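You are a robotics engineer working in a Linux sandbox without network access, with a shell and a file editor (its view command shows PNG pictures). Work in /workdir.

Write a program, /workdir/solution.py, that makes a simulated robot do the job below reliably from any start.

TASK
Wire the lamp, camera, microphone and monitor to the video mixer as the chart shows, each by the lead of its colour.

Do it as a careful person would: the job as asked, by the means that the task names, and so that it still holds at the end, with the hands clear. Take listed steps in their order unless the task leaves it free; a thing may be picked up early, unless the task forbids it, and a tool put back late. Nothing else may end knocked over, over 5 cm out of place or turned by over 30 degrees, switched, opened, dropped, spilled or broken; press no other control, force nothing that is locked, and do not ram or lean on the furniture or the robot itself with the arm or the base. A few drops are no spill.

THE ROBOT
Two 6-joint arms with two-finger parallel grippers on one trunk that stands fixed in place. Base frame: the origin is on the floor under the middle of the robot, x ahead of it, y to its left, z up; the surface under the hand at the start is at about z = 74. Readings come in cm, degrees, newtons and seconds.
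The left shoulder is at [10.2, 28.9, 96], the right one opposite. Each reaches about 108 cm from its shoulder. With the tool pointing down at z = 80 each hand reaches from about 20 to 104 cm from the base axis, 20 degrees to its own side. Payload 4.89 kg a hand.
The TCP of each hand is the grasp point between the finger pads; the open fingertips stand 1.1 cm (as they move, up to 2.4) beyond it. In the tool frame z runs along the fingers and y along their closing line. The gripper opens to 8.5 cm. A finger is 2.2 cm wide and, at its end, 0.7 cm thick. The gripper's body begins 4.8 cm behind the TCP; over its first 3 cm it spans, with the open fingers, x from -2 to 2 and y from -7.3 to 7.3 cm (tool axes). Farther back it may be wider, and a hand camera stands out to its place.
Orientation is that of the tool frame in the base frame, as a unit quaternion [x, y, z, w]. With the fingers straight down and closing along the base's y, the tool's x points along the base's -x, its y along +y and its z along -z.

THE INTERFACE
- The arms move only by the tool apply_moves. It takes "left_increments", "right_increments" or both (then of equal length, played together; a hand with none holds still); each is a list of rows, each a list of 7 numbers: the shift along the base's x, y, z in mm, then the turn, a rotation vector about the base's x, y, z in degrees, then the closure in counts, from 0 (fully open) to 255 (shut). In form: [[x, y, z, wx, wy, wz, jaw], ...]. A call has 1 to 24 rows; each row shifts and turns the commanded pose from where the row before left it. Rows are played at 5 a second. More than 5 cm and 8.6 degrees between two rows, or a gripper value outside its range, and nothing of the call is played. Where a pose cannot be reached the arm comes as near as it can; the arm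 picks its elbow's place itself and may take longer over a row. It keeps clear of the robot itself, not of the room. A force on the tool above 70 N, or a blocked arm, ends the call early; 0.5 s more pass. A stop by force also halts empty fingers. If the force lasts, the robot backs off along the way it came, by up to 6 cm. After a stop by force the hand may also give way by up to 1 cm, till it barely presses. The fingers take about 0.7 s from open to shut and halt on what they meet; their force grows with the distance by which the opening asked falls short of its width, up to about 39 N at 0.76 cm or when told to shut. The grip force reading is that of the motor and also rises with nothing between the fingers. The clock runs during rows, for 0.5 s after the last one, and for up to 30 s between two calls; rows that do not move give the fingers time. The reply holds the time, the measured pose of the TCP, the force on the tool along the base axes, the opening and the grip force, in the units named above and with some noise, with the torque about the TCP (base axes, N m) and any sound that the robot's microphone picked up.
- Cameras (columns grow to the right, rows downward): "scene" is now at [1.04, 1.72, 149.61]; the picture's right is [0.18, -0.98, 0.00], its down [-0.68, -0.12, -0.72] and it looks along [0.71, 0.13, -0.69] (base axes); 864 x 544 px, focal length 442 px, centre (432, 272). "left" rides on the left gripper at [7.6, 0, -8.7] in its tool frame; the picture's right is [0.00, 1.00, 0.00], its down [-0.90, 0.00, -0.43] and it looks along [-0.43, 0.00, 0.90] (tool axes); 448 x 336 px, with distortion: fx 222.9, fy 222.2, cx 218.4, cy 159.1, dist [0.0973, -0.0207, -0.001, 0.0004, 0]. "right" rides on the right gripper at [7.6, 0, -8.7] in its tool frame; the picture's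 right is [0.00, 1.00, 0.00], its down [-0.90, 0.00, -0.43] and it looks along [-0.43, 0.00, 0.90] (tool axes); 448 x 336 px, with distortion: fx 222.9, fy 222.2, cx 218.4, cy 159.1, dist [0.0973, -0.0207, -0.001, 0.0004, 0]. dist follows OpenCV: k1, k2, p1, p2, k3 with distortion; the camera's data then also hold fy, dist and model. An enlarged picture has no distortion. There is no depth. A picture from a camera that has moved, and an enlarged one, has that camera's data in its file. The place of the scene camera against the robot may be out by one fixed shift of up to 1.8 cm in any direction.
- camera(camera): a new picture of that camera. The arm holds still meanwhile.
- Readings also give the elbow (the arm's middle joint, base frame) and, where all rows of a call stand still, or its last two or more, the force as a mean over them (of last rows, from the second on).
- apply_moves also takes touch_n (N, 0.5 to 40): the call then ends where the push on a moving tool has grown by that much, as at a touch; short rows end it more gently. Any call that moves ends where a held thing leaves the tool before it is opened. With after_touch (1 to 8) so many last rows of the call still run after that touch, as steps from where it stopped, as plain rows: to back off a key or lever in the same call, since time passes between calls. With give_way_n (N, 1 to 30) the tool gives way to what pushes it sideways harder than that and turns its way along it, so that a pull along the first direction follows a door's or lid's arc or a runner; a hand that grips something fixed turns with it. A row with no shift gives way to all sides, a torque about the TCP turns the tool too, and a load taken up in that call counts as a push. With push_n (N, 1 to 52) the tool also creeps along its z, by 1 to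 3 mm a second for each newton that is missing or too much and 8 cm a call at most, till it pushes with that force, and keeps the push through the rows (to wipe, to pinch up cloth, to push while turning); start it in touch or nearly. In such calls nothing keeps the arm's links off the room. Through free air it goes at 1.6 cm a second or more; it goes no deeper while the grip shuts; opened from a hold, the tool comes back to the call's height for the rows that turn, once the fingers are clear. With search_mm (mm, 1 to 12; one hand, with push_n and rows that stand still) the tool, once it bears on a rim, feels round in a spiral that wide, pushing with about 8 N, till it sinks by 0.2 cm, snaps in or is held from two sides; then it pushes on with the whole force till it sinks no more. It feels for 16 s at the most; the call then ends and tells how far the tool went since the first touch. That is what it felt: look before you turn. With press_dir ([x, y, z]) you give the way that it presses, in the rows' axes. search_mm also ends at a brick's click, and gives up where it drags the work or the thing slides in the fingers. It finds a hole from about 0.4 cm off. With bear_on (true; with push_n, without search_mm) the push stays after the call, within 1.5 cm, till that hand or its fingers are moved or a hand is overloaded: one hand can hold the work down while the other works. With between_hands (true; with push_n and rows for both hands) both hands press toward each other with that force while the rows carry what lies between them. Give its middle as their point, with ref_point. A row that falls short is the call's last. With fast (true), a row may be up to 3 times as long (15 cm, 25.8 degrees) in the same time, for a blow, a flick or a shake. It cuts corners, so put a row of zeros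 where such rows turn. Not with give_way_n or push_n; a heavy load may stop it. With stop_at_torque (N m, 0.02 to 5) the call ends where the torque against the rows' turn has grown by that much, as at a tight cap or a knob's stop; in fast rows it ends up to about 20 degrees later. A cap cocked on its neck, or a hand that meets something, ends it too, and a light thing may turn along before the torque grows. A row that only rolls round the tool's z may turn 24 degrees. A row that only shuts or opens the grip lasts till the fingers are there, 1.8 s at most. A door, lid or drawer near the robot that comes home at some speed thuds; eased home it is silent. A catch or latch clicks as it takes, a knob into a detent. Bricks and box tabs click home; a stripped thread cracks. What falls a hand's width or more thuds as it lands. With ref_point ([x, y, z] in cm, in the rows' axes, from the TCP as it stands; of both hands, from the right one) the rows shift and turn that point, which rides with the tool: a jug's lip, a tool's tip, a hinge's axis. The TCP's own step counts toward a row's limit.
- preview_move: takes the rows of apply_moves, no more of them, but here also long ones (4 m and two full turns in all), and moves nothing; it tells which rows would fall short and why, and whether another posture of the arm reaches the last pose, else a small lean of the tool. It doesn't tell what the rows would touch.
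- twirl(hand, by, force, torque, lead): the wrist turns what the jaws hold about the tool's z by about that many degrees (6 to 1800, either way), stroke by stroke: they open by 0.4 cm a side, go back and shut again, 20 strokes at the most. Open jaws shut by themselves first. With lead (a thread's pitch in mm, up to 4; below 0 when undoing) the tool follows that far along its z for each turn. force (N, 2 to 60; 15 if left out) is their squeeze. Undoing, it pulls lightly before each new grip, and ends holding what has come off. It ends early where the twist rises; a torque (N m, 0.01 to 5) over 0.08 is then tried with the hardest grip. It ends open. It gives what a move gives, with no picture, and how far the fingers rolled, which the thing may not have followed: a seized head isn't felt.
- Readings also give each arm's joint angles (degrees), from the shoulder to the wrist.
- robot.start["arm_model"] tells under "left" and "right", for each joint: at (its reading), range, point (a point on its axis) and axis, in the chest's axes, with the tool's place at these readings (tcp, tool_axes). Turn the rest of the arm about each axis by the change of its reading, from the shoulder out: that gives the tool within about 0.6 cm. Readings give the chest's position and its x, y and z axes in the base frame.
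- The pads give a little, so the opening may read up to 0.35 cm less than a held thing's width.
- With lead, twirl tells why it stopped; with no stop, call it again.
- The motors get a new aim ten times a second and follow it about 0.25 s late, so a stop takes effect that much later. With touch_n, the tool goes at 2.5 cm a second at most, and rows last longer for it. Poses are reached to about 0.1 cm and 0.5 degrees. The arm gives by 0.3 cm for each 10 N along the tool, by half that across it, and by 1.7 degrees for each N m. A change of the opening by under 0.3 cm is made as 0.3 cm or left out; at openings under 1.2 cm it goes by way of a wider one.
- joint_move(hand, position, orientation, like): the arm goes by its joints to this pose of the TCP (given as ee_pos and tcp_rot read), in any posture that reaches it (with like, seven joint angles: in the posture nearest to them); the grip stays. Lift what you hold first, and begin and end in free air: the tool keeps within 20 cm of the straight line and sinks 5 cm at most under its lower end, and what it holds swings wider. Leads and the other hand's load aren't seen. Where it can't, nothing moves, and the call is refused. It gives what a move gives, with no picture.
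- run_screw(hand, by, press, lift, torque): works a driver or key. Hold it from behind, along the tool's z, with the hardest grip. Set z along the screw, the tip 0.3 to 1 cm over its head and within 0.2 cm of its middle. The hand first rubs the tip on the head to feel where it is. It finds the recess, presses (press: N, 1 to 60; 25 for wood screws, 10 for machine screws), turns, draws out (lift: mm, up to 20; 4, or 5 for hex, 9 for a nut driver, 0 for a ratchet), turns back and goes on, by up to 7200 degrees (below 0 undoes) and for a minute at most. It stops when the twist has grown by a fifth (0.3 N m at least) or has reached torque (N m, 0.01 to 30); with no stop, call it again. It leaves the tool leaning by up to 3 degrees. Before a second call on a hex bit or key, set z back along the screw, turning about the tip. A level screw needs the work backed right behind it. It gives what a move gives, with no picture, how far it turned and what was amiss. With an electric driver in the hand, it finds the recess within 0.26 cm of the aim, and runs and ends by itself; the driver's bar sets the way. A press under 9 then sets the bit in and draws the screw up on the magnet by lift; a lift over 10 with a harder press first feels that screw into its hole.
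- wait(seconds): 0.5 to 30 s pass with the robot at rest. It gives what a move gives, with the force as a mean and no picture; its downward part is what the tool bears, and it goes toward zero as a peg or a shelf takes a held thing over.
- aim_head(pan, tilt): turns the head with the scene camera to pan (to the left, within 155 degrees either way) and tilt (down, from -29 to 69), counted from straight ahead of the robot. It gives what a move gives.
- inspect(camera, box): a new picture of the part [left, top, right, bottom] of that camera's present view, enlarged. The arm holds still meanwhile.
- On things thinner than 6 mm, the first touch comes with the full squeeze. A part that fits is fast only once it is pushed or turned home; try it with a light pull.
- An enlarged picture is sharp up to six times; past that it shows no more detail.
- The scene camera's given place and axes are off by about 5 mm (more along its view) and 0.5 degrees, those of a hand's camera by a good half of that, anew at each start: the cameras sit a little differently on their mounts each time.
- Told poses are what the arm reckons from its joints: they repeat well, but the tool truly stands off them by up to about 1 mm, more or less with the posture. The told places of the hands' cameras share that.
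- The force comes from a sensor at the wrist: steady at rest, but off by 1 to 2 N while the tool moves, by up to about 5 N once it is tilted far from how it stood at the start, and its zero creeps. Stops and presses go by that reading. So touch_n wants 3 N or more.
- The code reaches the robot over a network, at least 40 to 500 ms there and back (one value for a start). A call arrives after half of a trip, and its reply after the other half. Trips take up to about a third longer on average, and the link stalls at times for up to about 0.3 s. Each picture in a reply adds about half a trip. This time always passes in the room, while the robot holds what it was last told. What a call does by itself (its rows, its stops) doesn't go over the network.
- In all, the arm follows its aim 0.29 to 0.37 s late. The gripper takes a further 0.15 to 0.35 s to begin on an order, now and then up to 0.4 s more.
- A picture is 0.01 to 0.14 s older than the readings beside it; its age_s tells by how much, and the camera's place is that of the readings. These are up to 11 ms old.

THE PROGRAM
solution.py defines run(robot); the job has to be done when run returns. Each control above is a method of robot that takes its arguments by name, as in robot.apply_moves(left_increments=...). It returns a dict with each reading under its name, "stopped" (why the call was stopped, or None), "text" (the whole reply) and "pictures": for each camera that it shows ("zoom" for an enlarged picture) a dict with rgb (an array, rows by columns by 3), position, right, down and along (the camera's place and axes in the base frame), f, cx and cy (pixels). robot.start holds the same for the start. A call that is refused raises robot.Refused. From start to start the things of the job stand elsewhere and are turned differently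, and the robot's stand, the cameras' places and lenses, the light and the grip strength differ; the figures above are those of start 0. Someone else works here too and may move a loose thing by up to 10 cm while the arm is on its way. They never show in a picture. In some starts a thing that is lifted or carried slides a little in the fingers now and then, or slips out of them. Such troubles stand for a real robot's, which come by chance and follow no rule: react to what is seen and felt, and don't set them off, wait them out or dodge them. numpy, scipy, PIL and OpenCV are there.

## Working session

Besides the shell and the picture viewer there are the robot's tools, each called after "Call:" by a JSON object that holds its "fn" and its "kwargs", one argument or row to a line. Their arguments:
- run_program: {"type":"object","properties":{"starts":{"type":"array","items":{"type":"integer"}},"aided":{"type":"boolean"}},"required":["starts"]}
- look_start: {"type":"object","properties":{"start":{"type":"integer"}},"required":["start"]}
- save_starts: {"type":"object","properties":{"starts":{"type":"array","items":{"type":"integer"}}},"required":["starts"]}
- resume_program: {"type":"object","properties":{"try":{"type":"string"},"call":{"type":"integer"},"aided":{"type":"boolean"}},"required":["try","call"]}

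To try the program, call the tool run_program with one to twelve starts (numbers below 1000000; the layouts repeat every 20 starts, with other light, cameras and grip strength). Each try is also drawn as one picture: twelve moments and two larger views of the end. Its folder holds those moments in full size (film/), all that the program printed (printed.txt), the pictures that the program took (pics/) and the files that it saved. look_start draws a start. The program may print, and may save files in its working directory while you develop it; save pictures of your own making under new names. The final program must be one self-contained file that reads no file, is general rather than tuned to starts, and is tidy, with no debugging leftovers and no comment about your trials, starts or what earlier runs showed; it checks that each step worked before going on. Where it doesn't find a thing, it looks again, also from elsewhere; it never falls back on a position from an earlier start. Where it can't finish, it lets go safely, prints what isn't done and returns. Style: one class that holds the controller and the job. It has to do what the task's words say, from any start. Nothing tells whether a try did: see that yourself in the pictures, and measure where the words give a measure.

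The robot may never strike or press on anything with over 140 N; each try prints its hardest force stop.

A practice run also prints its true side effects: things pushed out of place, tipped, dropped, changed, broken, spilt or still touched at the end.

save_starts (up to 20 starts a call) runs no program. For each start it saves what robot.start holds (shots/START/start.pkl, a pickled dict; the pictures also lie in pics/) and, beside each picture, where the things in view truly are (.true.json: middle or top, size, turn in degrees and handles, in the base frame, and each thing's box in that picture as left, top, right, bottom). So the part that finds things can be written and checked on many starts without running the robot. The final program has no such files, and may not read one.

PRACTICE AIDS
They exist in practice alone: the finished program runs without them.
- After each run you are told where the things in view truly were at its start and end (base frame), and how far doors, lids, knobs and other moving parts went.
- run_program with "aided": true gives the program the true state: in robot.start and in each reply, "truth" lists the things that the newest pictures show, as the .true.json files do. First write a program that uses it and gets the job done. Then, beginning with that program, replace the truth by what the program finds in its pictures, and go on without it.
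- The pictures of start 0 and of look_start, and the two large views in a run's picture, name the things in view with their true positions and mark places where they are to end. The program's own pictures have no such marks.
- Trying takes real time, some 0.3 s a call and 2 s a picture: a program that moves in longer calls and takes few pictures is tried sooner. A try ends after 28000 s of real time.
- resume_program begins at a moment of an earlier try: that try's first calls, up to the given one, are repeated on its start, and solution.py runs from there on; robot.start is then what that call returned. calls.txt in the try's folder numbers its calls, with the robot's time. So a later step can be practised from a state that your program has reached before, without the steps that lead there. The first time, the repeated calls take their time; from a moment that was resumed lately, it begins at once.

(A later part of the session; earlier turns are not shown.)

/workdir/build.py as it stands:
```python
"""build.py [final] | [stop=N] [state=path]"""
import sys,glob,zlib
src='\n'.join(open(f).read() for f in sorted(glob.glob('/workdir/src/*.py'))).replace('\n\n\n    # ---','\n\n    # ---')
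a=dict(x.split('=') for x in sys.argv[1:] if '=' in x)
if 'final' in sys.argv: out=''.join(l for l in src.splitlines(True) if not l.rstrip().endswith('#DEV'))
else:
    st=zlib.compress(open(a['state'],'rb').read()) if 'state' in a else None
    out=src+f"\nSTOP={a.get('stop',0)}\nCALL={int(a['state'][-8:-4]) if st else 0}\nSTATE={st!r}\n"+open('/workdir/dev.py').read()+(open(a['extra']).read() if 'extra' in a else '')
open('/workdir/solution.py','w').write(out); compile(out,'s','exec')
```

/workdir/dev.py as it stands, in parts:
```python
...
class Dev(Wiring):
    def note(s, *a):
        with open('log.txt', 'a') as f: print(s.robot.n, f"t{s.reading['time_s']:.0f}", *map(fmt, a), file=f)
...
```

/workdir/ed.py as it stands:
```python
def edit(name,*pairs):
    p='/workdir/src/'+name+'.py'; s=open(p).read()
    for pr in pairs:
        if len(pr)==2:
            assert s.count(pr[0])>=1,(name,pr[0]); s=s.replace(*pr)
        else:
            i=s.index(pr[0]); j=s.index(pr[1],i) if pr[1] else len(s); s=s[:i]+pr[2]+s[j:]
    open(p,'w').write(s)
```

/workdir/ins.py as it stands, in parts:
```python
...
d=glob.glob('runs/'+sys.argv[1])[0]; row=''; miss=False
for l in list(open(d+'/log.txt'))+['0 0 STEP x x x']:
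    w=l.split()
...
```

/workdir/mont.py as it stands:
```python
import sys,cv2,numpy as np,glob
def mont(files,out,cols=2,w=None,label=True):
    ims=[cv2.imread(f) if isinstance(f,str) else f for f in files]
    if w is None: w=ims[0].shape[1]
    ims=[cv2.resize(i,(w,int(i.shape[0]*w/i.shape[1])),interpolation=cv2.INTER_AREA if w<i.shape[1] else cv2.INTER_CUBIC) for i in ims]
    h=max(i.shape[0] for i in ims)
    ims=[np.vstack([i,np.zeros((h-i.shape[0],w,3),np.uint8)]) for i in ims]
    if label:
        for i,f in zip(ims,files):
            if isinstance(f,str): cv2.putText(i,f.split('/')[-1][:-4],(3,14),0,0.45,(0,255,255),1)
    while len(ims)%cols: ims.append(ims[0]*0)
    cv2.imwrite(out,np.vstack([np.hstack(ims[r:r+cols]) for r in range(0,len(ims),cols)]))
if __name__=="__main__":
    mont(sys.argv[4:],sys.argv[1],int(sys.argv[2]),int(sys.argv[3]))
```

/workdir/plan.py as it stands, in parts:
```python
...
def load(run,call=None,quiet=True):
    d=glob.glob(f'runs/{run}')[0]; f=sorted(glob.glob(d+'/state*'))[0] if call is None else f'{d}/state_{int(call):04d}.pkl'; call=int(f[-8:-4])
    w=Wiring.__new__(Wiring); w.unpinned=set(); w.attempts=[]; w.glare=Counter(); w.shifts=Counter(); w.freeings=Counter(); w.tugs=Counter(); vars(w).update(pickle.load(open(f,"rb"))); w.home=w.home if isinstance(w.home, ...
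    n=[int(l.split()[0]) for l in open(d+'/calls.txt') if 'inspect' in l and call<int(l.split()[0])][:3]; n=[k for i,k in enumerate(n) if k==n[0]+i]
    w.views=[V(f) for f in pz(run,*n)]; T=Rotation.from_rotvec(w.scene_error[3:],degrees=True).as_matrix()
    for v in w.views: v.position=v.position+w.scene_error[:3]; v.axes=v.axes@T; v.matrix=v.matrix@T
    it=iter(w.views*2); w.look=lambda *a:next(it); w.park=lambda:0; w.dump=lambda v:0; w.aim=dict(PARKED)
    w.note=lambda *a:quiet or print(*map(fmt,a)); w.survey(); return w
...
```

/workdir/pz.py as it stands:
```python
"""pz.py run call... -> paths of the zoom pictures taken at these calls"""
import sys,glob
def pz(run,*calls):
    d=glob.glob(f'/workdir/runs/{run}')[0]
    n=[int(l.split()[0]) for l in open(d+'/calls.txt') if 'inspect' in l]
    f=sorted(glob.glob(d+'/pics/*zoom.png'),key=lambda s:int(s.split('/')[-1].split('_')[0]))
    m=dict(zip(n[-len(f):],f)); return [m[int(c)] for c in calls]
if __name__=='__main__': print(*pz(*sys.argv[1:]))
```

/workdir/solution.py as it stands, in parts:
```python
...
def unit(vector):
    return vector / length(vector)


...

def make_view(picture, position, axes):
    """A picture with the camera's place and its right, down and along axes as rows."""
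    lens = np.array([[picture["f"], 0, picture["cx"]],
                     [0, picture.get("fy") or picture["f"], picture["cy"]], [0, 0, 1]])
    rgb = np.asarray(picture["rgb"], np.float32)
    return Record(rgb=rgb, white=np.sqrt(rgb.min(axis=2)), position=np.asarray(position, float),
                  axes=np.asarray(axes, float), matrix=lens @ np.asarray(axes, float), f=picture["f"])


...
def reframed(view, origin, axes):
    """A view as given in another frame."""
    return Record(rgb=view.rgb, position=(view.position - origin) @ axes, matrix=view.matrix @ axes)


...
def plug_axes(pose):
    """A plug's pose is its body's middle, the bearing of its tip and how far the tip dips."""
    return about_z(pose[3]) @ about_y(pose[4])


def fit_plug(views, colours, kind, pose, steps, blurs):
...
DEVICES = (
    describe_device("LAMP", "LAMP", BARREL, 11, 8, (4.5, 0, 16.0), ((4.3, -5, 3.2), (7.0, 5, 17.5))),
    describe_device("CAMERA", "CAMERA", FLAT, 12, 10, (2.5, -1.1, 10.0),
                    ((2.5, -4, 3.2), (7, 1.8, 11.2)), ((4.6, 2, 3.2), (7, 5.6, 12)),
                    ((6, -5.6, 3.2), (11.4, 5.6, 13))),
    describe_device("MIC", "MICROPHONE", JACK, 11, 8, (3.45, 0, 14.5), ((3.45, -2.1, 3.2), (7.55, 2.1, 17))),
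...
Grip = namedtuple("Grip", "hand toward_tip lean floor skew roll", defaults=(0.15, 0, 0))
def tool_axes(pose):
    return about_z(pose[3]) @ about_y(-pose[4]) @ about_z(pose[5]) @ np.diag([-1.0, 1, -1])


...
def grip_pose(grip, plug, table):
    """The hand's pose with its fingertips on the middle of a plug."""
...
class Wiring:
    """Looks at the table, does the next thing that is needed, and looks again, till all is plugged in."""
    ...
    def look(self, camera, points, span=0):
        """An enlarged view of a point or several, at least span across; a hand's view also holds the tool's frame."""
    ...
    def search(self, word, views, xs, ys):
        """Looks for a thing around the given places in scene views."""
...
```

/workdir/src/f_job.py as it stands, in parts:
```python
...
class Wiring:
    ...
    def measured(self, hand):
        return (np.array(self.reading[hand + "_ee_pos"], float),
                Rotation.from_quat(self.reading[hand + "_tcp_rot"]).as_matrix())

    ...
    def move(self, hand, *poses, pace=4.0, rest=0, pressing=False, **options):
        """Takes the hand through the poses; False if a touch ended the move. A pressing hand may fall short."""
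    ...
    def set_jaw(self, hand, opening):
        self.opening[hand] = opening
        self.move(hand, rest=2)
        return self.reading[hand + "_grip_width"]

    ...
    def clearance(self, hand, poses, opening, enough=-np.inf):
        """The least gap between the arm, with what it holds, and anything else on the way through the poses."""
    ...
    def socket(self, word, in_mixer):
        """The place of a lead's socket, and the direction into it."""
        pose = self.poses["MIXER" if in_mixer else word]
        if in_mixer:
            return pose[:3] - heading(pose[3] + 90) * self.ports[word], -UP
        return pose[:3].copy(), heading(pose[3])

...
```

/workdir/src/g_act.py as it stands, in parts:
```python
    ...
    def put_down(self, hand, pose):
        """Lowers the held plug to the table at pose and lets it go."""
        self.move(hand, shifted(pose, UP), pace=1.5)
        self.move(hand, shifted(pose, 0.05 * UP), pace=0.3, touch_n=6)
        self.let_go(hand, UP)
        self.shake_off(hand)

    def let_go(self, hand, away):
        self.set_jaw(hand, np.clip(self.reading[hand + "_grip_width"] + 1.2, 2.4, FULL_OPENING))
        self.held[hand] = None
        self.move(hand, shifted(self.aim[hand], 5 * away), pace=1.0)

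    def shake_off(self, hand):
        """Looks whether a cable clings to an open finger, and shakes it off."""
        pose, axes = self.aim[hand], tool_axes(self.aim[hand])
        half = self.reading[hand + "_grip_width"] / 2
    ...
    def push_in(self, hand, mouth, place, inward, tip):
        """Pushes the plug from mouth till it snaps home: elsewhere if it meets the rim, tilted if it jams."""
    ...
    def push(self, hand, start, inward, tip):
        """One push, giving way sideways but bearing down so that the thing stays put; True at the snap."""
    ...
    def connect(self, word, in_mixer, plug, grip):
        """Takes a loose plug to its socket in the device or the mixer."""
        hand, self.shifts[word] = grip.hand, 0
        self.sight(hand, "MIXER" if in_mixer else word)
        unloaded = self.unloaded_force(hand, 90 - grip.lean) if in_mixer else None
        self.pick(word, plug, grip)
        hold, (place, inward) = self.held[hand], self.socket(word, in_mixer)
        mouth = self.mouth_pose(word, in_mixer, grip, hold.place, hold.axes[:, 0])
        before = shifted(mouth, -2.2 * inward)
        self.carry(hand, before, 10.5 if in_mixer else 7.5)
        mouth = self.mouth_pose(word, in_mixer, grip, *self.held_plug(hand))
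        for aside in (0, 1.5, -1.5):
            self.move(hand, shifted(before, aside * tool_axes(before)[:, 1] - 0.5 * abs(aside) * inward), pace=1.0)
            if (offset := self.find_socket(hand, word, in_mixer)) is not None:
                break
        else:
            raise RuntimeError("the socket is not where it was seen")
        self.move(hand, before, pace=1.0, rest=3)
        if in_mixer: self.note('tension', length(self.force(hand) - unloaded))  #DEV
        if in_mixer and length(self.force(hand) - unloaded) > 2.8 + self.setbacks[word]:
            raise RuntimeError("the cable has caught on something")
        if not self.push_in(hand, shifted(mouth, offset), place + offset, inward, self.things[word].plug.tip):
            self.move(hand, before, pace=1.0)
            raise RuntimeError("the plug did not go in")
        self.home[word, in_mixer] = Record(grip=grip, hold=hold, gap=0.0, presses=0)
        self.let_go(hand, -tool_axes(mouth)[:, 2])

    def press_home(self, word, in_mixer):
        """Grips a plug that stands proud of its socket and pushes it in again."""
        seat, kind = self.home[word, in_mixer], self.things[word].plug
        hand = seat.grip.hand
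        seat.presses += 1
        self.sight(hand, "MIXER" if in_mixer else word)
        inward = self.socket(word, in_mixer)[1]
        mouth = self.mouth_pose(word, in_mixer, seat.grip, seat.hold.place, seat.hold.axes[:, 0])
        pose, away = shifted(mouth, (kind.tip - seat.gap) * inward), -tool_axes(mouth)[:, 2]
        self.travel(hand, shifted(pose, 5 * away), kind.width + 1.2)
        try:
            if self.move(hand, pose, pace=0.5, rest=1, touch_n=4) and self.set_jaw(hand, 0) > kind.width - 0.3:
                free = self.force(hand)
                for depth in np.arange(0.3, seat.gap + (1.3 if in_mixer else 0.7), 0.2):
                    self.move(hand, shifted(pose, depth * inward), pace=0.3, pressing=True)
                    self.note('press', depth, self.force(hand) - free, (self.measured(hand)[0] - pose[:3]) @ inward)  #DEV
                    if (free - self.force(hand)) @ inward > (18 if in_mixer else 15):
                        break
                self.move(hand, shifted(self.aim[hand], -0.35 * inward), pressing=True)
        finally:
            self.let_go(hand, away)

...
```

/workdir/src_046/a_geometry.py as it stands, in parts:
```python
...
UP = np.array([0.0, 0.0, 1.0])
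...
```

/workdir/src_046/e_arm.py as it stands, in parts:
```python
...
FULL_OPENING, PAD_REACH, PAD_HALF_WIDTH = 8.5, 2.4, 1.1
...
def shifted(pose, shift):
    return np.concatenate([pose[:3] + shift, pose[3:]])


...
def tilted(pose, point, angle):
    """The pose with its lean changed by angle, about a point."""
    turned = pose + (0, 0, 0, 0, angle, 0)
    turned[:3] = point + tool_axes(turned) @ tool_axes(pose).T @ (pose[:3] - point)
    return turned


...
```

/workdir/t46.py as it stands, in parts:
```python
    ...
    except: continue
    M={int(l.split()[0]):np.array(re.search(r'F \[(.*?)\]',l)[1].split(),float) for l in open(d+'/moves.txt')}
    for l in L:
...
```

```bash
cd /workdir && python build.py final && cat > t51.py <<'EOF'
import glob,re,json,pickle,sys,numpy as np
from PIL import Image
import solution as S
from solution import *
from pz import pz
from multiprocessing import Pool
def cases(f):
    L=open(f).read().splitlines(); cur=None; run=f.split('/')[1]
    for l in L+['0 0 STEP x']:
        w=l.split()
        if w[2]=='STEP':
            if cur and 'slide' in cur: yield cur
            cur=None
            if w[3]=='connect':
                g=re.search('<(.*)>',l).group(1).split()
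                cur=dict(run=run,call=int(w[0]),word=w[4],mix=w[5]=='True',hand=g[0],lean=float(g[2]),res='')
        elif not cur: pass
        elif w[2]=='pick':
            p=[float(x) for x in re.findall(r'\[(.*?)\]',l)[1].split()]; cur['dip']=0 if abs(p[4])<2.5 and p[2]<.25 else p[4]
        elif w[2]=='held': cur.update(held=int(w[0]),w=float(w[3]),place=np.array(re.findall(r'\[(.*?)\]',l)[1].split(),float))
        elif w[2]=='slide': cur['slide']=int(w[0])
        elif w[2]=='try': cur['res']+=f'|{float(w[3]):g},{float(w[4]):g}'
        elif w[2]=='miss': cur['res']+='x'+[x for x in w if ':' in x][-1].split(':')[0].replace('0.','.')
        elif w[2]=='snap': cur['res']+='OK'+str(max(int(x.split(':')[1]) for x in w if ':' in x))
class R:
    def inspect(s,**k):
        p=json.load(open(s.f[:-4]+'.json')); p['rgb']=np.array(Image.open(s.f))[...,:3]; p['position']=np.array(p['position']); return {'pictures':{'zoom':p}}
def setup(c):
    w=Wiring.__new__(Wiring); vars(w).update(pickle.load(open(sorted(glob.glob(f'runs/{c["run"]}/state*'))[0],'rb'))); w.robot=R(); w.things={t.word:t for t in DEVICES}
    V=[]
    for f in pz(c['run'],c['held'],c['slide']):
        w.robot.f=f; V.append(w.look(c['hand'],w.aim[c['hand']][:3],7))
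    pose=grip_pose(Grip(c['hand'],c['mix'],c['lean']),np.array([60,0,74.6,180,0]),74); pose[3]=0 if c['mix'] else 180
    hold=Record(word=c['word'],place=c['place'],axes=tool_axes(pose).T@plug_axes([0,0,0,180,0]))
    return w,hold,V
def one(c):
    w,hold,V=setup(c); out=[]; p=np.zeros(5); q=p
    for v in V:
        v=reframed(reframed(v,*v.tool),hold.place,hold.axes); across=unit(np.cross(v.position,(0,1,0)))
        q,s0=fit_plug([v],[w.colours[hold.word]],w.things[hold.word].plug,q,[[*0.2*across,0,0]],(12,5,2))
        p,s=fit_plug([v],[w.colours[hold.word]],w.things[hold.word].plug,np.array([*q[:4],p[4]]),[[*0.1*across,0,0],[0,0,0,0,5]],(8,4,2))
        out.append((p[:3]@across,p[4],s,q[:3]@across))
    o=np.array(out); return f"{c['word'][:3]}{'FT'[c['mix']]} {c['run'][:3]}_{c['run'][9:]}:{c['call']:<4} w{c['w']:.2f} dq {o[1,3]-o[0,3]:5.2f} d {o[1,0]-o[0,0]:5.2f} pitch {o[0,1]:5.1f} {o[1,1]-o[0,1]:5.1f} s {o[0,2]:.2f} {o[1,2]:.2f} {c['res'][:70]}"
if __name__=='__main__':
    C=[c for f in sorted(glob.glob('runs/04[46]*/log.txt')) for c in cases(f)]
    with Pool(4) as P: L=sorted(P.map(one,C))
    open('t51.txt','w').write('\n'.join(L)+'\n')
EOF
OMP_NUM_THREADS=1 python t51.py; awk '/x/ || $10>2 || $10<-2 || /OK2/ || /OK19/' t51.txt; awk '{n[$1]++; a[$1]+=$9; b[$1]+=$9*$9; c[$1]+=$10; d[$1]+=$10*$10} END {for (k in n) print k, n[k], a[k]/n[k], sqrt(b[k]/n[k]-(a[k]/n[k])^2), c[k]/n[k], sqrt(d[k]/n[k])}' t51.txt | sort
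```

```text
CAMF 046_447:195  w2.09 dq -0.04 d  0.24 pitch   0.7 -21.8 s 0.31 0.26 |0,0x1.37
CAMF 046_457:133  w2.08 dq  0.00 d  0.03 pitch   1.3  -3.5 s 0.39 0.40 |0,0OK17
CAMF 046_459:72   w2.08 dq -0.00 d  0.03 pitch   1.0  -3.4 s 0.38 0.40 |0,0OK16
CAMT 044_417:266  w2.09 dq  0.01 d -0.02 pitch   6.2  -7.7 s 0.46 0.45 |0,0OK15
CAMT 044_420:479  w2.08 dq  0.01 d  0.01 pitch  -5.3   0.1 s 0.46 0.43 |0,0x.19|0,2x.02|0,-2x-.06|0,4x.00|0,-4x-.08|1.6,0x-.07|-1.6,0OK12
CAMT 044_423:281  w2.09 dq  0.02 d -0.03 pitch   6.1 -12.4 s 0.45 0.34 |0,0OK12
CAMT 044_425:480  w2.08 dq  0.02 d  0.02 pitch   0.3   0.3 s 0.52 0.42 |0,0x.06|0,2OK14
CAMT 044_429:264  w2.07 dq  0.02 d  0.01 pitch  -5.8  -2.4 s 0.45 0.36 |0,0OK12
CAMT 044_430:398  w2.08 dq  0.01 d -0.04 pitch   6.0 -11.4 s 0.45 0.44 |0,0OK13
CAMT 044_433:320  w2.07 dq -0.09 d -0.12 pitch   3.7 -11.3 s 0.47 0.42 |0,0OK13
CAMT 044_436:260  w2.08 dq  0.02 d  0.00 pitch  -4.2  -3.0 s 0.41 0.36 |0,0OK14
CAMT 046_444:487  w2.07 dq  0.00 d -0.02 pitch   0.1  -7.7 s 0.44 0.40 |0,0OK14
CAMT 046_447:546  w2.17 dq  0.01 d  0.02 pitch   6.6   0.7 s 0.43 0.37 |0,0x.05|0,2x.29|0,-2x.05|0,4x.32|0,-4x.06|1.6,0x.04|-1.6,0x.07|0,6x.0
CAMT 046_447:672  w2.39 dq  0.02 d  0.00 pitch   3.8  15.4 s 0.22 0.22 |0,0x.04|0,2x.05|0,-2x.05|0,4x.04|0,-4x.03|1.6,0x.04|-1.6,0x.03|0,6x.0
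CAMT 046_447:795  w2.39 dq -0.02 d  0.05 pitch  -4.9  13.0 s 0.28 0.18 |0,0x.15|0,2x.05|0,-2x.07|0,4x.04|0,-4x.02|1.6,0x.17|-1.6,0OK13
CAMT 046_448:453  w2.07 dq  0.01 d -0.01 pitch  -0.0  -6.8 s 0.46 0.42 |0,0OK12
CAMT 046_451:362  w2.08 dq -0.03 d -0.05 pitch   0.3  -9.9 s 0.46 0.38 |0,0OK16
CAMT 046_454:388  w2.08 dq  0.02 d  0.02 pitch  -0.1  -3.6 s 0.44 0.24 |0,0OK12
CAMT 046_455:462  w2.13 dq  0.01 d -0.01 pitch   5.6 -11.8 s 0.38 0.31 |0,0OK11
CAMT 046_458:303  w2.07 dq  0.00 d -0.02 pitch   2.4  -7.5 s 0.45 0.42 |0,0x.11|0,2x.25|0,-2x.04|0,4x.03|0,-4x.06|1.6,0OK14
CAMT 046_459:334  w2.08 dq  0.01 d  0.00 pitch  -3.0  -2.7 s 0.45 0.42 |0,0OK14
LAMF 044_420:181  w1.20 dq -0.03 d  0.05 pitch   3.8  -4.8 s 0.28 0.38 |0,0OK12
LAMF 044_424:84   w1.21 dq  0.00 d  0.05 pitch   0.8  -3.3 s 0.28 0.28 |0,0OK13
LAMF 044_429:86   w1.20 dq -0.03 d -0.04 pitch  -0.6   0.9 s 0.37 0.39 |0,0OK21
LAMF 044_430:68   w1.20 dq -0.00 d  0.06 pitch   4.5  -3.7 s 0.25 0.29 |0,0OK11
LAMF 046_444:101  w1.21 dq -0.01 d  0.04 pitch   1.8  -3.5 s 0.27 0.29 |0,0OK11
LAMF 046_451:160  w1.19 dq -0.03 d  0.01 pitch   0.9  -2.6 s 0.26 0.34 |0,0OK16
LAMF 046_459:217  w1.20 dq -0.01 d -0.05 pitch  -0.4   2.8 s 0.28 0.31 |0,0OK12
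LAMT 044_417:236  w1.20 dq  0.00 d  0.02 pitch   6.0 -10.8 s 0.40 0.40 |0,0OK12
LAMT 044_420:323  w1.20 dq  0.01 d  0.02 pitch  -5.7   0.5 s 0.37 0.31 |0,0x.42|0,2x.42|0,-2x.36|0,4x.41|0,-4x.35|1.6,0x.38|-1.6,0x.39|0,6x.3
LAMT 044_422:210  w1.22 dq  0.00 d -0.00 pitch   4.1  -3.9 s 0.31 0.33 |0,0OK13
LAMT 044_423:218  w1.22 dq  0.02 d  0.01 pitch   5.6 -11.4 s 0.43 0.34 |0,0OK13
LAMT 044_424:229  w1.21 dq  0.02 d  0.03 pitch   6.7  -6.9 s 0.40 0.37 |0,0OK14
LAMT 044_425:344  w1.21 dq -0.12 d -0.15 pitch   3.7 -12.7 s 0.42 0.39 |0,0x.11|0,2x.13|0,-2x.14|0,4OK17
LAMT 044_429:202  w1.20 dq  0.02 d  0.00 pitch  -2.2  -3.8 s 0.39 0.36 |0,0OK14
LAMT 044_430:226  w1.20 dq  0.03 d  0.01 pitch   2.1  -7.6 s 0.38 0.30 |0,0OK14
LAMT 044_433:257  w1.21 dq  0.02 d  0.02 pitch   5.9 -12.3 s 0.42 0.35 |0,0OK12
LAMT 044_436:197  w1.21 dq  0.03 d  0.02 pitch  14.2 -13.6 s 0.40 0.30 |0,0OK14
LAMT 046_440:339  w1.19 dq  0.02 d  0.03 pitch   8.3  -6.2 s 0.30 0.23 |0,0OK15
LAMT 046_444:323  w1.21 dq  0.01 d -0.01 pitch   1.9 -10.2 s 0.37 0.34 |0,0OK14
LAMT 046_446:368  w1.21 dq  0.01 d -0.00 pitch   0.5  -8.1 s 0.37 0.34 |0,0OK14
LAMT 046_451:329  w1.19 dq  0.02 d  0.02 pitch   8.7  -8.4 s 0.41 0.38 |0,0OK12
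LAMT 046_452:390  w1.20 dq  0.01 d  0.02 pitch  -2.7   2.9 s 0.36 0.33 |0,0OK12
LAMT 046_454:318  w1.22 dq  0.01 d  0.01 pitch   6.4 -11.8 s 0.36 0.33 |0,0OK14
LAMT 046_457:225  w1.20 dq  0.01 d -0.00 pitch   2.6  -9.7 s 0.38 0.31 |0,0OK12
LAMT 046_458:236  w1.21 dq  0.01 d  0.01 pitch  11.4  -8.6 s 0.32 0.31 |0,0OK14
LAMT 046_459:248  w1.20 dq  0.00 d  0.00 pitch   2.7  -2.5 s 0.32 0.28 |0,0OK12
MICF 044_417:39   w1.20 dq -0.02 d  0.01 pitch  -0.2  -2.1 s 0.35 0.36 |0,0OK16
MICF 044_420:147  w1.20 dq -0.03 d  0.03 pitch   4.7  -3.0 s 0.27 0.28 |0,0OK18
MICF 044_424:145  w1.21 dq -0.02 d -0.04 pitch  -0.3   2.3 s 0.30 0.32 |0,0OK15
MICF 044_429:171  w1.20 dq -0.02 d  0.02 pitch  -1.0  -2.5 s 0.34 0.34 |0,0OK13
MICF 044_436:133  w1.21 dq -0.01 d -0.06 pitch   0.4   3.2 s 0.36 0.35 |0,0OK12
MICF 046_451:212  w1.19 dq -0.01 d  0.12 pitch   1.1  -8.3 s 0.28 0.27 |0,0OK11
MICF 046_457:39   w1.20 dq -0.02 d  0.02 pitch   0.4  -2.3 s 0.32 0.30 |0,0OK17
MICF 046_459:103  w1.20 dq -0.06 d -0.05 pitch   0.9  -0.8 s 0.30 0.30 |0,0x1.90
MICT 044_387:346  w1.20 dq  0.04 d  0.05 pitch  -4.5  -3.0 s 0.45 0.36 |0,0OK11
MICT 044_417:297  w1.20 dq -0.05 d -0.06 pitch   6.3 -11.8 s 0.52 0.39 |0,0OK17
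MICT 044_421:309  w1.20 dq  0.03 d  0.01 pitch   1.2  -8.2 s 0.49 0.38 |0,0OK14
MICT 044_422:371  w1.22 dq  0.03 d  0.02 pitch   7.8 -12.2 s 0.41 0.35 |0,0OK14
MICT 044_423:311  w1.22 dq  0.00 d  0.02 pitch   5.8 -13.9 s 0.42 0.32 |0,0OK13
MICT 044_424:290  w1.21 dq  0.05 d  0.03 pitch   1.7 -10.0 s 0.45 0.33 |0,0OK12
MICT 044_425:427  w1.21 dq  0.05 d  0.02 pitch   6.8 -11.7 s 0.48 0.40 |0,0OK12
MICT 044_430:429  w1.20 dq  0.05 d  0.05 pitch  -2.5  -5.6 s 0.46 0.31 |0,0OK12
MICT 044_433:351  w1.21 dq  0.00 d -0.01 pitch  -3.1  -6.4 s 0.40 0.34 |0,0OK18
MICT 044_436:291  w1.21 dq  0.04 d  0.01 pitch   8.3  14.9 s 0.47 0.30 |0,0x.01|0,2OK18
MICT 046_440:374  w1.19 dq  0.04 d  0.02 pitch  11.3 -15.8 s 0.42 0.27 |0,0OK13
MICT 046_444:520  w1.21 dq  0.02 d  0.01 pitch  -4.4  -4.6 s 0.36 0.30 |0,0x.20|0,2x.09|0,-2OK15
MICT 046_446:433  w1.21 dq  0.03 d  0.03 pitch  -5.0  -3.7 s 0.40 0.31 |0,0x.16|0,2x.03|0,-2OK14
MICT 046_447:512  w1.22 dq  0.03 d  0.01 pitch   0.1  -4.6 s 0.49 0.36 |0,0OK13
MICT 046_454:420  w1.22 dq  0.02 d  0.01 pitch   8.8  12.5 s 0.37 0.29 |0,0OK12
MICT 046_455:494  w1.22 dq -0.03 d -0.03 pitch   6.0  -9.2 s 0.42 0.36 |0,0x.07|0,2OK12
MICT 046_457:290  w1.20 dq  0.01 d  0.01 pitch   3.2  -2.9 s 0.44 0.32 |0,0x.02|0,2x.01|0,-2OK16
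MICT 046_458:269  w1.21 dq  0.04 d  0.02 pitch   8.5 -13.6 s 0.43 0.29 |0,0OK13
MICT 046_459:400  w1.20 dq  0.03 d  0.01 pitch   8.1 -12.5 s 0.47 0.29 |0,0OK14
MONF 044_420:113  w2.08 dq -0.02 d  0.01 pitch   2.2  -0.5 s 0.29 0.37 |0,0x.17|0,2OK13
MONF 044_425:106  w2.08 dq -0.02 d  0.03 pitch   0.6  -3.2 s 0.34 0.35 |0,0x1.42
MONF 044_425:311  w2.08 dq  0.01 d  0.01 pitch  -0.0  -0.5 s 0.35 0.42 |0,0x.19|0,2OK12
MONF 046_447:114  w2.09 dq  0.21 d  0.15 pitch  -0.1  -5.6 s 0.41 0.39 |0,0x.43|0,2x.16|0,-2x.42|0,4x.14|0,-4x.18|1.6,0x1.32
MONF 046_447:286  w2.09 dq  0.13 d  0.07 pitch   0.1  -5.3 s 0.45 0.39 |0,0x.30|0,2x.05|0,-2x.29|0,4x.06|0,-4x.07|1.6,0x.12|-1.6,0x.08|0,6x.0
MONF 046_447:346  w2.09 dq  0.04 d  0.02 pitch   0.4  -3.8 s 0.44 0.43 |0,0OK14
MONF 046_448:100  w2.07 dq  0.09 d  0.08 pitch   3.0  -8.1 s 0.37 0.34 |0,0x.26|0,2x.01|0,-2x.25|0,4x.02|0,-4x.06|1.6,0x.01|-1.6,0x.26|0,6x.0
MONF 046_448:193  w2.24 dq  0.01 d  0.00 pitch   0.2  -0.8 s 0.23 0.28 |0,0OK23
MONF 046_451:245  w2.08 dq -0.01 d -0.00 pitch   1.4  -0.8 s 0.38 0.41 |0,0OK23
MONF 046_454:194  w2.08 dq  0.17 d  0.08 pitch   0.2  -8.1 s 0.32 0.37 |0,0x.19|0,2x.16|0,-2x1.25
MONT 044_387:315  w2.09 dq  0.02 d -0.04 pitch   8.0 -13.4 s 0.43 0.41 |0,0OK12
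MONT 044_417:166  w2.11 dq  0.01 d -0.02 pitch   0.6  -8.3 s 0.48 0.42 |0,0OK14
MONT 044_420:271  w2.12 dq  0.01 d  0.05 pitch  -5.3  12.2 s 0.46 0.39 |0,0OK13
MONT 044_421:277  w2.09 dq  0.01 d -0.03 pitch   3.7 -10.0 s 0.48 0.46 |0,0OK15
MONT 044_422:261  w2.11 dq  0.03 d -0.06 pitch   0.0 -15.9 s 0.34 0.31 |0,0x.15|0,2x.06|0,-2OK13
MONT 044_423:249  w2.09 dq -0.00 d -0.05 pitch   7.5 -12.9 s 0.51 0.38 |0,0OK14
MONT 044_424:260  w2.12 dq  0.01 d -0.02 pitch   1.9  -6.7 s 0.46 0.46 |0,0OK12
MONT 044_425:389  w2.08 dq -0.03 d -0.03 pitch   0.2  -3.6 s 0.49 0.49 |0,0x.18|0,2x-.07|0,-2OK13
MONT 044_430:195  w2.12 dq  0.01 d -0.02 pitch   0.3  -6.1 s 0.49 0.41 |0,0OK14
MONT 044_433:289  w2.12 dq  0.01 d  0.01 pitch  -6.2  -2.3 s 0.46 0.44 |0,0OK14
MONT 044_436:229  w2.08 dq -0.00 d -0.03 pitch   6.3 -10.3 s 0.46 0.41 |0,0OK13
MONT 046_440:246  w2.07 dq  0.02 d -0.02 pitch   0.3  -7.9 s 0.45 0.35 |0,0OK12
MONT 046_444:454  w2.11 dq  0.03 d -0.04 pitch   7.2 -15.8 s 0.45 0.38 |0,0OK14
MONT 046_446:336  w2.07 dq  0.01 d -0.04 pitch   7.8 -12.3 s 0.45 0.40 |0,0OK13
MONT 046_447:478  w2.09 dq  0.00 d -0.01 pitch   2.6  -4.1 s 0.48 0.52 |0,0OK15
MONT 046_448:419  w2.07 dq  0.02 d -0.04 pitch   6.2 -12.9 s 0.38 0.35 |0,0OK14
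MONT 046_451:296  w2.08 dq  0.00 d -0.02 pitch   2.0  -6.3 s 0.47 0.48 |0,0OK11
MONT 046_452:336  w2.09 dq  0.01 d  0.01 pitch   9.7  -4.9 s 0.33 0.30 |0,0OK14
MONT 046_454:352  w2.08 dq -0.32 d -0.32 pitch   1.1  -1.7 s 0.44 0.51 |0,0x-.03|0,2OK14
MONT 046_455:386  w2.09 dq  0.02 d  0.01 pitch  -6.7  -2.0 s 0.34 0.30 |0,0x.42|0,2x.19|0,-2OK13
MONT 046_457:164  w2.08 dq  0.00 d  0.01 pitch  -4.9  -0.1 s 0.45 0.43 |0,0x.11|0,2x.12|0,-2OK14
MONT 046_458:203  w2.07 dq -0.00 d -0.04 pitch   2.5  -7.7 s 0.47 0.45 |0,0OK12
MONT 046_459:300  w2.08 dq  0.00 d -0.04 pitch   5.6 -11.2 s 0.44 0.43 |0,0OK14
CAMF 25 1.032 0.894302 -1.576 4.52875
CAMT 25 -0.088 4.77639 -2.944 7.25898
LAMF 24 1.00833 1.50386 -0.5375 1.89154
LAMT 25 3.34 5.24847 -5.94 7.72303
MICF 25 1.536 1.86073 -0.52 2.30426
MICT 24 2.225 5.19778 -5.05417 9.09883
MONF 29 0.872414 1.01468 -1.93103 2.86188
MONT 24 2.16667 4.55491 -6.9 9.18967
```

```bash
cd /workdir && cp src_046/d_kit.py src/d_kit.py && python - <<'EOF'
from ed import edit
edit('g_act',('    def push_in(','    def push(self','''    def push_in(self, hand, mouth, place, inward, tip):
        """Pushes the plug from mouth till it snaps home: elsewhere if it meets the rim, tilted if it jams further in.

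        The tilts make up for a plug that has pivoted in the fingers, mostly the way its cable's weight turns it.
        """
        across, depths = tool_axes(mouth)[:, 1], []
        for a, b in ((0, 0), (0, -2), (0, 2), (1.6, 0), (-1.6, 0), (0, 4), (0, -4), (0, 6), (0, -6)):
            sense = np.sign(b) or (1 if inward[2] else -1)
            for tilt in (0, 7, -7, 14):
                start = shifted(tilted(mouth, place, sense * (tilt + 2 * max(0, abs(b) - 2))),
                                0.1 * (a * across + b * np.cross(inward, across)))
                if depths and self.clearance(hand, [start], 2) < -0.5:
                    continue
                self.move(hand, shifted(start, -0.4 * inward), pace=0.8, rest=2)
                self.note('try', a, b, sense * tilt)  #DEV
                if self.push(hand, start, inward, tip):
                    return True
                depths.append((self.measured(hand)[0] - start[:3]) @ inward)
                self.move(hand, shifted(start, -0.4 * inward), pace=0.8, rest=1)
                if depths[-1] > tip + 0.2:
                    return False
                if not tilt and depths[-1] < min(0.1 * len(depths), *depths) + 0.13:
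                    break
        return False

'''),('sunk - depths[-2] < 0.03','sunk - depths[-2] < 0.07'))
EOF
python build.py state=runs/046_start448/state_0096.pkl stop=105
```

```text
(no output)
```

Call:
{"fn": "resume_program", "kwargs": {
  "try": "046_start448",
  "call": 96
}}

```text
start 448: the program ran to its end; ended at 243 s after 32 calls; force stops 0; side effects: none; picture: runs/052_start448/film.png
truly, at the start (base frame, cm): red lead middle [71.4, 40.7, 74.3]; red plug middle [64.4, 50.9, 74.6], turned -111.0 degrees; red plug middle [59.4, 37.8, 74.6], turned -111.0 degrees; blue lead middle [71.6, 5.5, 74.3]; blue plug middle [62.8, 14.1, 74.6], turned -100.0 degrees; blue plug middle [60.3, 0.3, 74.6], turned -100.0 degrees; yellow lead middle [75.9, 1.9, 74.4]; yellow plug middle [68.1, -8.0, 74.6], turned -72.0 degrees; yellow plug middle [63.7, 5.2, 74.6], turned -73.0 degrees; green lead middle [71.4, -16.2, 74.3]; green plug middle [64.1, -26.2, 74.6], turned -70.0 degrees; green plug middle [59.4, -13.0, 74.6], turned -70.0 degrees; field monitor middle [85.3, -19.9, 83.0], turned -88.0 degrees; desk microphone middle [81.5, -7.0, 84.0], turned -90.0 degrees; video camera middle [82.0, 28.5, 82.0], turned -87.0 degrees; video mixer middle [84.6, 10.1, 76.4], turned -89.0 degrees
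truly, at the end (base frame, cm): red lead middle [71.4, 40.7, 74.3]; red plug middle [64.4, 50.9, 74.6], turned -111.0 degrees; red plug middle [59.4, 37.8, 74.6], turned -111.0 degrees; blue lead middle [71.6, 5.5, 74.3]; blue plug middle [62.8, 14.1, 74.6], turned -100.0 degrees; blue plug middle [60.3, 0.3, 74.6], turned -100.0 degrees; yellow lead middle [62.3, 7.8, 74.4]; yellow plug middle [56.2, 13.2, 74.7], turned -150.0 degrees; yellow plug middle [54.9, 5.3, 74.6], turned -47.0 degrees; green lead middle [73.1, -14.0, 74.9]; green plug middle [78.3, -20.2, 77.0], turned 93.0 degrees; green plug middle [59.3, -13.0, 74.6], turned -66.0 degrees
Not plugged in: LAMP lead at the device, LAMP lead at the mixer, CAMERA lead at the device, CAMERA lead at the mixer, MIC lead at the device, MIC lead at the mixer, MONITOR lead at the mixer
```

```bash
cd /workdir && grep -h "STEP\|try\|miss\|snap" runs/052_*/log.txt; ls runs/046_start447/state* | sed -n 3,4p; python build.py state=runs/046_start447/state_0110.pkl stop=200;  python mont.py my/a.png 2 500 $(python pz.py 046_start448 156) $(ls runs/050_start448/pics/*zoom.png | tail -1)
```

```text
100 t188 STEP connect MONITOR False [64.02 -26.26 74.66 199.86 0] <right False 20 0.15 0 0>
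120 t231 try 0 0 0
124 t235 snap 0.30:7 0.45:10 0.56:14 0.92:9 [-9 -0.7 7.4] [0 -0.03 -0.25]
runs/046_start447/state_0110.pkl
runs/046_start447/state_0170.pkl
```

View /workdir/my/a.png

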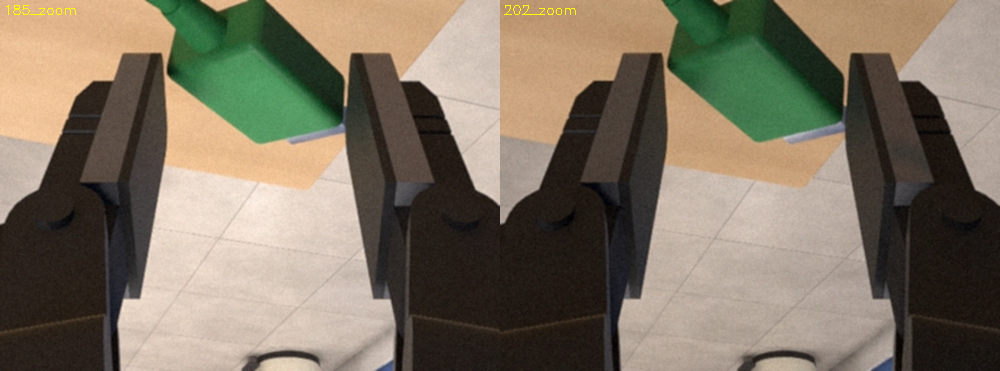

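```bash
cd /workdir && python - <<'EOF'
from ed import edit
edit('g_act',('''        self.let_go(hand, UP)
        self.shake_off(hand)

    def let_go(self, hand, away):
        self.set_jaw(hand, np.clip(self.reading[hand + "_grip_width"] + 1.2, 2.4, FULL_OPENING))
        self.held[hand] = None
        self.move(hand, shifted(self.aim[hand], 5 * away), pace=1.0)

    def shake_off(self, hand):
        """Looks whether a cable clings to an open finger, and shakes it off."""
''','''        self.leave_lying(hand)

    def let_go(self, hand, retreat):
        self.set_jaw(hand, np.clip(self.reading[hand + "_grip_width"] + 1.2, 2.4, FULL_OPENING))
        self.held[hand] = None
        self.move(hand, shifted(self.aim[hand], retreat), pace=1.0)

    def leave_lying(self, hand):
        """Lets go and rises, opening wider on the way so that no plug stays wedged between the fingers."""
        self.let_go(hand, 1.5 * UP)
        above = shifted(self.aim[hand], 3.5 * UP)
        if self.clearance(hand, [self.aim[hand], above], 5) > 0.3:
            self.set_jaw(hand, 5)
        self.move(hand, above, pace=1.0)
        self.shake_off(hand)

    def shake_off(self, hand):
        """Looks whether a cable clings to an open finger, and shakes it off."""
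'''),
('self.let_go(hand, -tool_axes(mouth)[:, 2])','self.let_go(hand, -5 * tool_axes(mouth)[:, 2])'),
('self.let_go(hand, away)','self.let_go(hand, 5 * away)'),
('''                        self.let_go(hand, UP)
                        self.shake_off(hand)
''','''                        self.leave_lying(hand)
'''))
EOF
grep -n "let_go\|shake_off" src/*.py; awk '$1>=119 && $1<=120' runs/046_start448/moves.txt;  awk '$1>=305 && $1<=306' runs/046_start447/moves.txt; cat > x_push.py <<'EOF'

def work(self):
    hand = 'right'; p, a = self.commanded[hand] = self.measured(hand); self.opening[hand] = 0
    place, inward = self.socket('MONITOR', False)
    self.aim[hand] = np.array([*p, self.poses['MONITOR'][3], 20.3, 0])
    self.note('result', self.push_in(hand, shifted(self.aim[hand], 0.4 * inward), place, inward, 0.9))
    self.let_go(hand, 5 * UP)
Wiring.work = work
EOF
python build.py state=runs/046_start448/state_0096.pkl extra=x_push.py
```

```text
src/g_act.py:121:    def let_go(self, hand, retreat):
src/g_act.py:128:        self.let_go(hand, 1.5 * UP)
src/g_act.py:133:        self.shake_off(hand)
src/g_act.py:135:    def shake_off(self, hand):
src/g_act.py:273:        self.let_go(hand, -5 * tool_axes(mouth)[:, 2])
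src/g_act.py:295:            self.let_go(hand, 5 * away)
119 r [74.5 -20.3 79.3 1.8 20.3 0] dev [0.08 -0.05 0.04] [0.3 0.1 0.3] F [0 0 1]
120 r [76.3 -20.2 79.2 1.8 20.3 0] dev [-0.06 0.01 -0.03] [-0.1 -0.3 -0.2] F [0 0 1]
305 r [70 -29 79.2 -0 20.2 0] dev [0.03 -0.02 -0.03] [-0.1 -0 -0.3] F [-0 0 -0]
306 r [71.9 -29 79.3 -0 20.2 0] dev [-0.05 0.07 0.06] [-0.1 -0 0.1] F [-0 0 0]
```

Call:
{"fn": "resume_program", "kwargs": {
  "try": "046_start448",
  "call": 120
}}

```text
start 448: the program ran to its end; ended at 229 s after 1 calls; force stops 0; side effects: fk green lead a is still touched; picture: runs/053_start448/film.png
truly, at the start (base frame, cm): red lead middle [71.4, 40.7, 74.3]; red plug middle [64.4, 50.9, 74.6], turned -111.0 degrees; red plug middle [59.4, 37.8, 74.6], turned -111.0 degrees; blue lead middle [71.6, 5.5, 74.3]; blue plug middle [62.8, 14.1, 74.6], turned -100.0 degrees; blue plug middle [60.3, 0.3, 74.6], turned -100.0 degrees; yellow lead middle [75.9, 1.9, 74.4]; yellow plug middle [68.1, -8.0, 74.6], turned -72.0 degrees; yellow plug middle [63.7, 5.2, 74.6], turned -73.0 degrees; green lead middle [71.4, -16.2, 74.3]; green plug middle [64.1, -26.2, 74.6], turned -70.0 degrees; green plug middle [59.4, -13.0, 74.6], turned -70.0 degrees; field monitor middle [85.3, -19.9, 83.0], turned -88.0 degrees; desk microphone middle [81.5, -7.0, 84.0], turned -90.0 degrees; video camera middle [82.0, 28.5, 82.0], turned -87.0 degrees; video mixer middle [84.6, 10.1, 76.4], turned -89.0 degrees
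truly, at the end (base frame, cm): red lead middle [71.4, 40.7, 74.3]; red plug middle [64.4, 50.9, 74.6], turned -111.0 degrees; red plug middle [59.4, 37.8, 74.6], turned -111.0 degrees; blue lead middle [71.6, 5.5, 74.3]; blue plug middle [62.8, 14.1, 74.6], turned -100.0 degrees; blue plug middle [60.3, 0.3, 74.6], turned -100.0 degrees; yellow lead middle [62.3, 7.8, 74.4]; yellow plug middle [56.2, 13.2, 74.7], turned -150.0 degrees; yellow plug middle [54.9, 5.3, 74.6], turned -47.0 degrees; green lead middle [72.9, -14.1, 74.8]; green plug middle [77.2, -19.9, 77.1], turned 115.0 degrees; green plug middle [59.3, -13.0, 74.6], turned -66.0 degrees; field monitor middle [85.3, -19.9, 83.0], turned -88.0 degrees; desk microphone middle [81.5, -7.0, 84.0], turned -90.0 degrees; video mixer middle [84.7, 10.1, 76.4], turned -89.0 degrees; wiring chart middle [104.0, 0.3, 87.3], turned -89.0 degrees
Traceback (most recent call last):
  File "solution.py", line 1855, in run
    try: w.run()
         ~~~~~^^
  File "solution.py", line 1784, in run
    self.work()
    ~~~~~~~~~^^
  File "solution.py", line 1862, in work
    self.note('result', self.push_in(hand, shifted(self.aim[hand], 0.4 * inward), place, inward, 0.9))
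                        ~~~~~~~~~~~~^^^^^^^^^^^^^^^^^^^^^^^^^^^^^^^^^^^^^^^^^^^^^^^^^^^^^^^^^^^^^^^^^
  File "solution.py", line 1333, in push_in
    self.move(hand, shifted(start, -0.4 * inward), pace=0.8, rest=2)
    ~~~~~~~~~^^^^^^^^^^^^^^^^^^^^^^^^^^^^^^^^^^^^^^^^^^^^^^^^^^^^^^^
  File "solution.py", line 1825, in move
    try: return super().move(hand, *p, **o)
                ~~~~~~~~~~~~^^^^^^^^^^^^^^^
  File "solution.py", line 657, in move
    raise RuntimeError(stopped or f"the {hand} hand fell short")
RuntimeError: the right hand fell short
```

```bash
cd /workdir && grep -h "STEP\|try\|miss\|snap" runs/053_*/log.txt; python build.py state=runs/046_start447/state_0282.pkl extra=x_push.py
```

```text
grep: runs/053_*/log.txt: No such file or directory
```

Call:
{"fn": "resume_program", "kwargs": {
  "try": "046_start447",
  "call": 306
}}

```text
start 447: the program ran to its end; ended at 574 s after 1 calls; force stops 0; side effects: fk green lead b is still touched; picture: runs/054_start447/film.png
truly, at the start (base frame, cm): red lead middle [72.8, 25.1, 74.4]; red plug middle [67.6, 36.1, 74.6], turned -119.0 degrees; red plug middle [60.3, 24.2, 74.6], turned -120.0 degrees; blue lead middle [74.4, 22.4, 74.3]; blue plug middle [64.6, 30.3, 74.6], turned -96.0 degrees; blue plug middle [63.8, 16.3, 74.6], turned -95.0 degrees; yellow lead middle [78.5, -7.9, 74.3]; yellow plug middle [68.3, -15.2, 74.6], turned -89.0 degrees; yellow plug middle [67.9, -1.2, 74.6], turned -89.0 degrees; green lead middle [64.9, -31.4, 74.3]; green plug middle [54.9, -38.7, 74.6], turned -88.0 degrees; green plug middle [54.5, -24.7, 74.6], turned -88.0 degrees; field monitor middle [81.5, -29.0, 83.0], turned -90.0 degrees; desk microphone middle [81.5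, -17.1, 84.0], turned -90.0 degrees; video mixer middle [82.5, 0.5, 76.5], turned -90.0 degrees
truly, at the end (base frame, cm): red lead middle [68.9, 19.4, 74.9]; red plug middle [76.5, 30.8, 77.0], turned 106.0 degrees; red plug middle [59.4, 24.4, 74.6], turned -159.0 degrees; blue lead middle [63.4, 24.9, 74.3]; blue plug middle [58.0, 41.7, 74.6], turned -151.0 degrees; blue plug middle [62.5, 12.8, 74.6], turned 61.0 degrees; yellow lead middle [67.1, -4.7, 74.8]; yellow plug middle [74.7, -17.0, 77.0], turned 90.0 degrees; yellow plug middle [53.0, -1.0, 74.6], turned -63.0 degrees; green lead middle [64.1, -28.4, 74.5]; green plug middle [73.4, -29.0, 77.5], turned 88.0 degrees; field monitor middle [81.2, -29.0, 83.0], turned -90.0 degrees; desk microphone middle [81.5, -17.0, 84.0], turned -90.0 degrees; video mixer middle [82.6, 0.5, 76.4], turned -90.0 degrees; brown carton right bottom flap middle [61.5, 76.5, 74.6], turned to -0.0 degrees (shut 90.0, open 0.0); brown carton back bottom flap middle [61.1, 80.0, 75.3], turned to 0.0 degrees (shut 90.0, open 0.0)
truly, parts that move: brown carton right bottom flap turns from 90 (shut) to 0 (open) degrees: -0 at the start, -0 to -0 on the way, -0 at the end; brown carton back bottom flap turns from 90 (shut) to 0 (open) degrees: 0 at the start, 0 to 0 on the way, 0 at the end; brown carton right wall turns from 90 (shut) to 0 (open) degrees: 2 at the start, 2 to 2 on the way, 2 at the end
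Traceback (most recent call last):
  File "solution.py", line 1855, in run
    try: w.run()
         ~~~~~^^
  File "solution.py", line 1784, in run
    self.work()
    ~~~~~~~~~^^
  File "solution.py", line 1862, in work
    self.note('result', self.push_in(hand, shifted(self.aim[hand], 0.4 * inward), place, inward, 0.9))
                        ~~~~~~~~~~~~^^^^^^^^^^^^^^^^^^^^^^^^^^^^^^^^^^^^^^^^^^^^^^^^^^^^^^^^^^^^^^^^^
  File "solution.py", line 1333, in push_in
    self.move(hand, shifted(start, -0.4 * inward), pace=0.8, rest=2)
    ~~~~~~~~~^^^^^^^^^^^^^^^^^^^^^^^^^^^^^^^^^^^^^^^^^^^^^^^^^^^^^^^
  File "solution.py", line 1825, in move
    try: return super().move(hand, *p, **o)
                ~~~~~~~~~~~~^^^^^^^^^^^^^^^
  File "solution.py", line 657, in move
    raise RuntimeError(stopped or f"the {hand} hand fell short")
RuntimeError: the right hand fell short
```

```bash
cd /workdir && grep -h "STEP\|try\|miss\|snap" runs/054_*/log.txt
```

```text
grep: runs/054_*/log.txt: No such file or directory
```

```bash
cd /workdir && sed -i "s/^    hand = 'right'; p, a/    self.reading = self.robot.start; hand = 'right'; p, a/" x_push.py && python build.py state=runs/046_start448/state_0096.pkl extra=x_push.py
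```

```text
(no output)
```

Call:
{"fn": "resume_program", "kwargs": {
  "try": "046_start448",
  "call": 120
}}

```text
start 448: the program ran to its end; ended at 265 s after 28 calls; force stops 0; side effects: none; picture: runs/055_start448/film.png
truly, at the start (base frame, cm): red lead middle [71.4, 40.7, 74.3]; red plug middle [64.4, 50.9, 74.6], turned -111.0 degrees; red plug middle [59.4, 37.8, 74.6], turned -111.0 degrees; blue lead middle [71.6, 5.5, 74.3]; blue plug middle [62.8, 14.1, 74.6], turned -100.0 degrees; blue plug middle [60.3, 0.3, 74.6], turned -100.0 degrees; yellow lead middle [75.9, 1.9, 74.4]; yellow plug middle [68.1, -8.0, 74.6], turned -72.0 degrees; yellow plug middle [63.7, 5.2, 74.6], turned -73.0 degrees; green lead middle [71.4, -16.2, 74.3]; green plug middle [64.1, -26.2, 74.6], turned -70.0 degrees; green plug middle [59.4, -13.0, 74.6], turned -70.0 degrees; field monitor middle [85.3, -19.9, 83.0], turned -88.0 degrees; desk microphone middle [81.5, -7.0, 84.0], turned -90.0 degrees; video camera middle [82.0, 28.5, 82.0], turned -87.0 degrees; video mixer middle [84.6, 10.1, 76.4], turned -89.0 degrees
truly, at the end (base frame, cm): red lead middle [71.4, 40.7, 74.3]; red plug middle [64.4, 50.9, 74.6], turned -111.0 degrees; red plug middle [59.4, 37.8, 74.6], turned -111.0 degrees; blue lead middle [71.6, 5.5, 74.3]; blue plug middle [62.8, 14.1, 74.6], turned -100.0 degrees; blue plug middle [60.3, 0.3, 74.6], turned -100.0 degrees; yellow lead middle [62.3, 7.8, 74.4]; yellow plug middle [56.2, 13.2, 74.7], turned -150.0 degrees; yellow plug middle [54.9, 5.3, 74.6], turned -47.0 degrees; green lead middle [73.0, -14.0, 75.0]; green plug middle [78.2, -20.3, 77.0], turned 96.0 degrees; green plug middle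 [59.3, -13.0, 74.6], turned -65.0 degrees
Not plugged in: LAMP lead at the device, LAMP lead at the mixer, CAMERA lead at the device, CAMERA lead at the mixer, MIC lead at the device, MIC lead at the mixer, MONITOR lead at the device, MONITOR lead at the mixer
```

```bash
cd /workdir && grep -h "STEP\|try\|miss\|snap" runs/055_*/log.txt; python build.py state=runs/046_start447/state_0282.pkl extra=x_push.py
```

```text
97 t229 try 0 0 0
99 t232 miss 0.35:7 0.39:13 [-12.6 -3.4 6.7] [0 -0.03 -0.08]
101 t234 try 0 0 -7
103 t236 miss 0.35:5 0.40:10 [-10.3 0.4 3.7] [0 -0 -0.09]
105 t239 try 0 0 7
107 t241 miss 0.34:6 0.38:12 [-12 -2.7 3.9] [0 -0.01 -0.13]
109 t244 try 0 0 -14
111 t246 miss 0.34:4 0.39:12 [-11.9 -2.7 5.4] [0 -0.02 -0.06]
113 t249 try 0 -2 0
114 t250 miss 0.14:13 [-12.5 -2.9 1.5] [0 0 0]
116 t253 try 0 2 0
120 t257 snap 0.35:5 0.49:8 0.58:12 0.96:8 [-7.7 0.3 5.2] [-0 0 -0.39]
```

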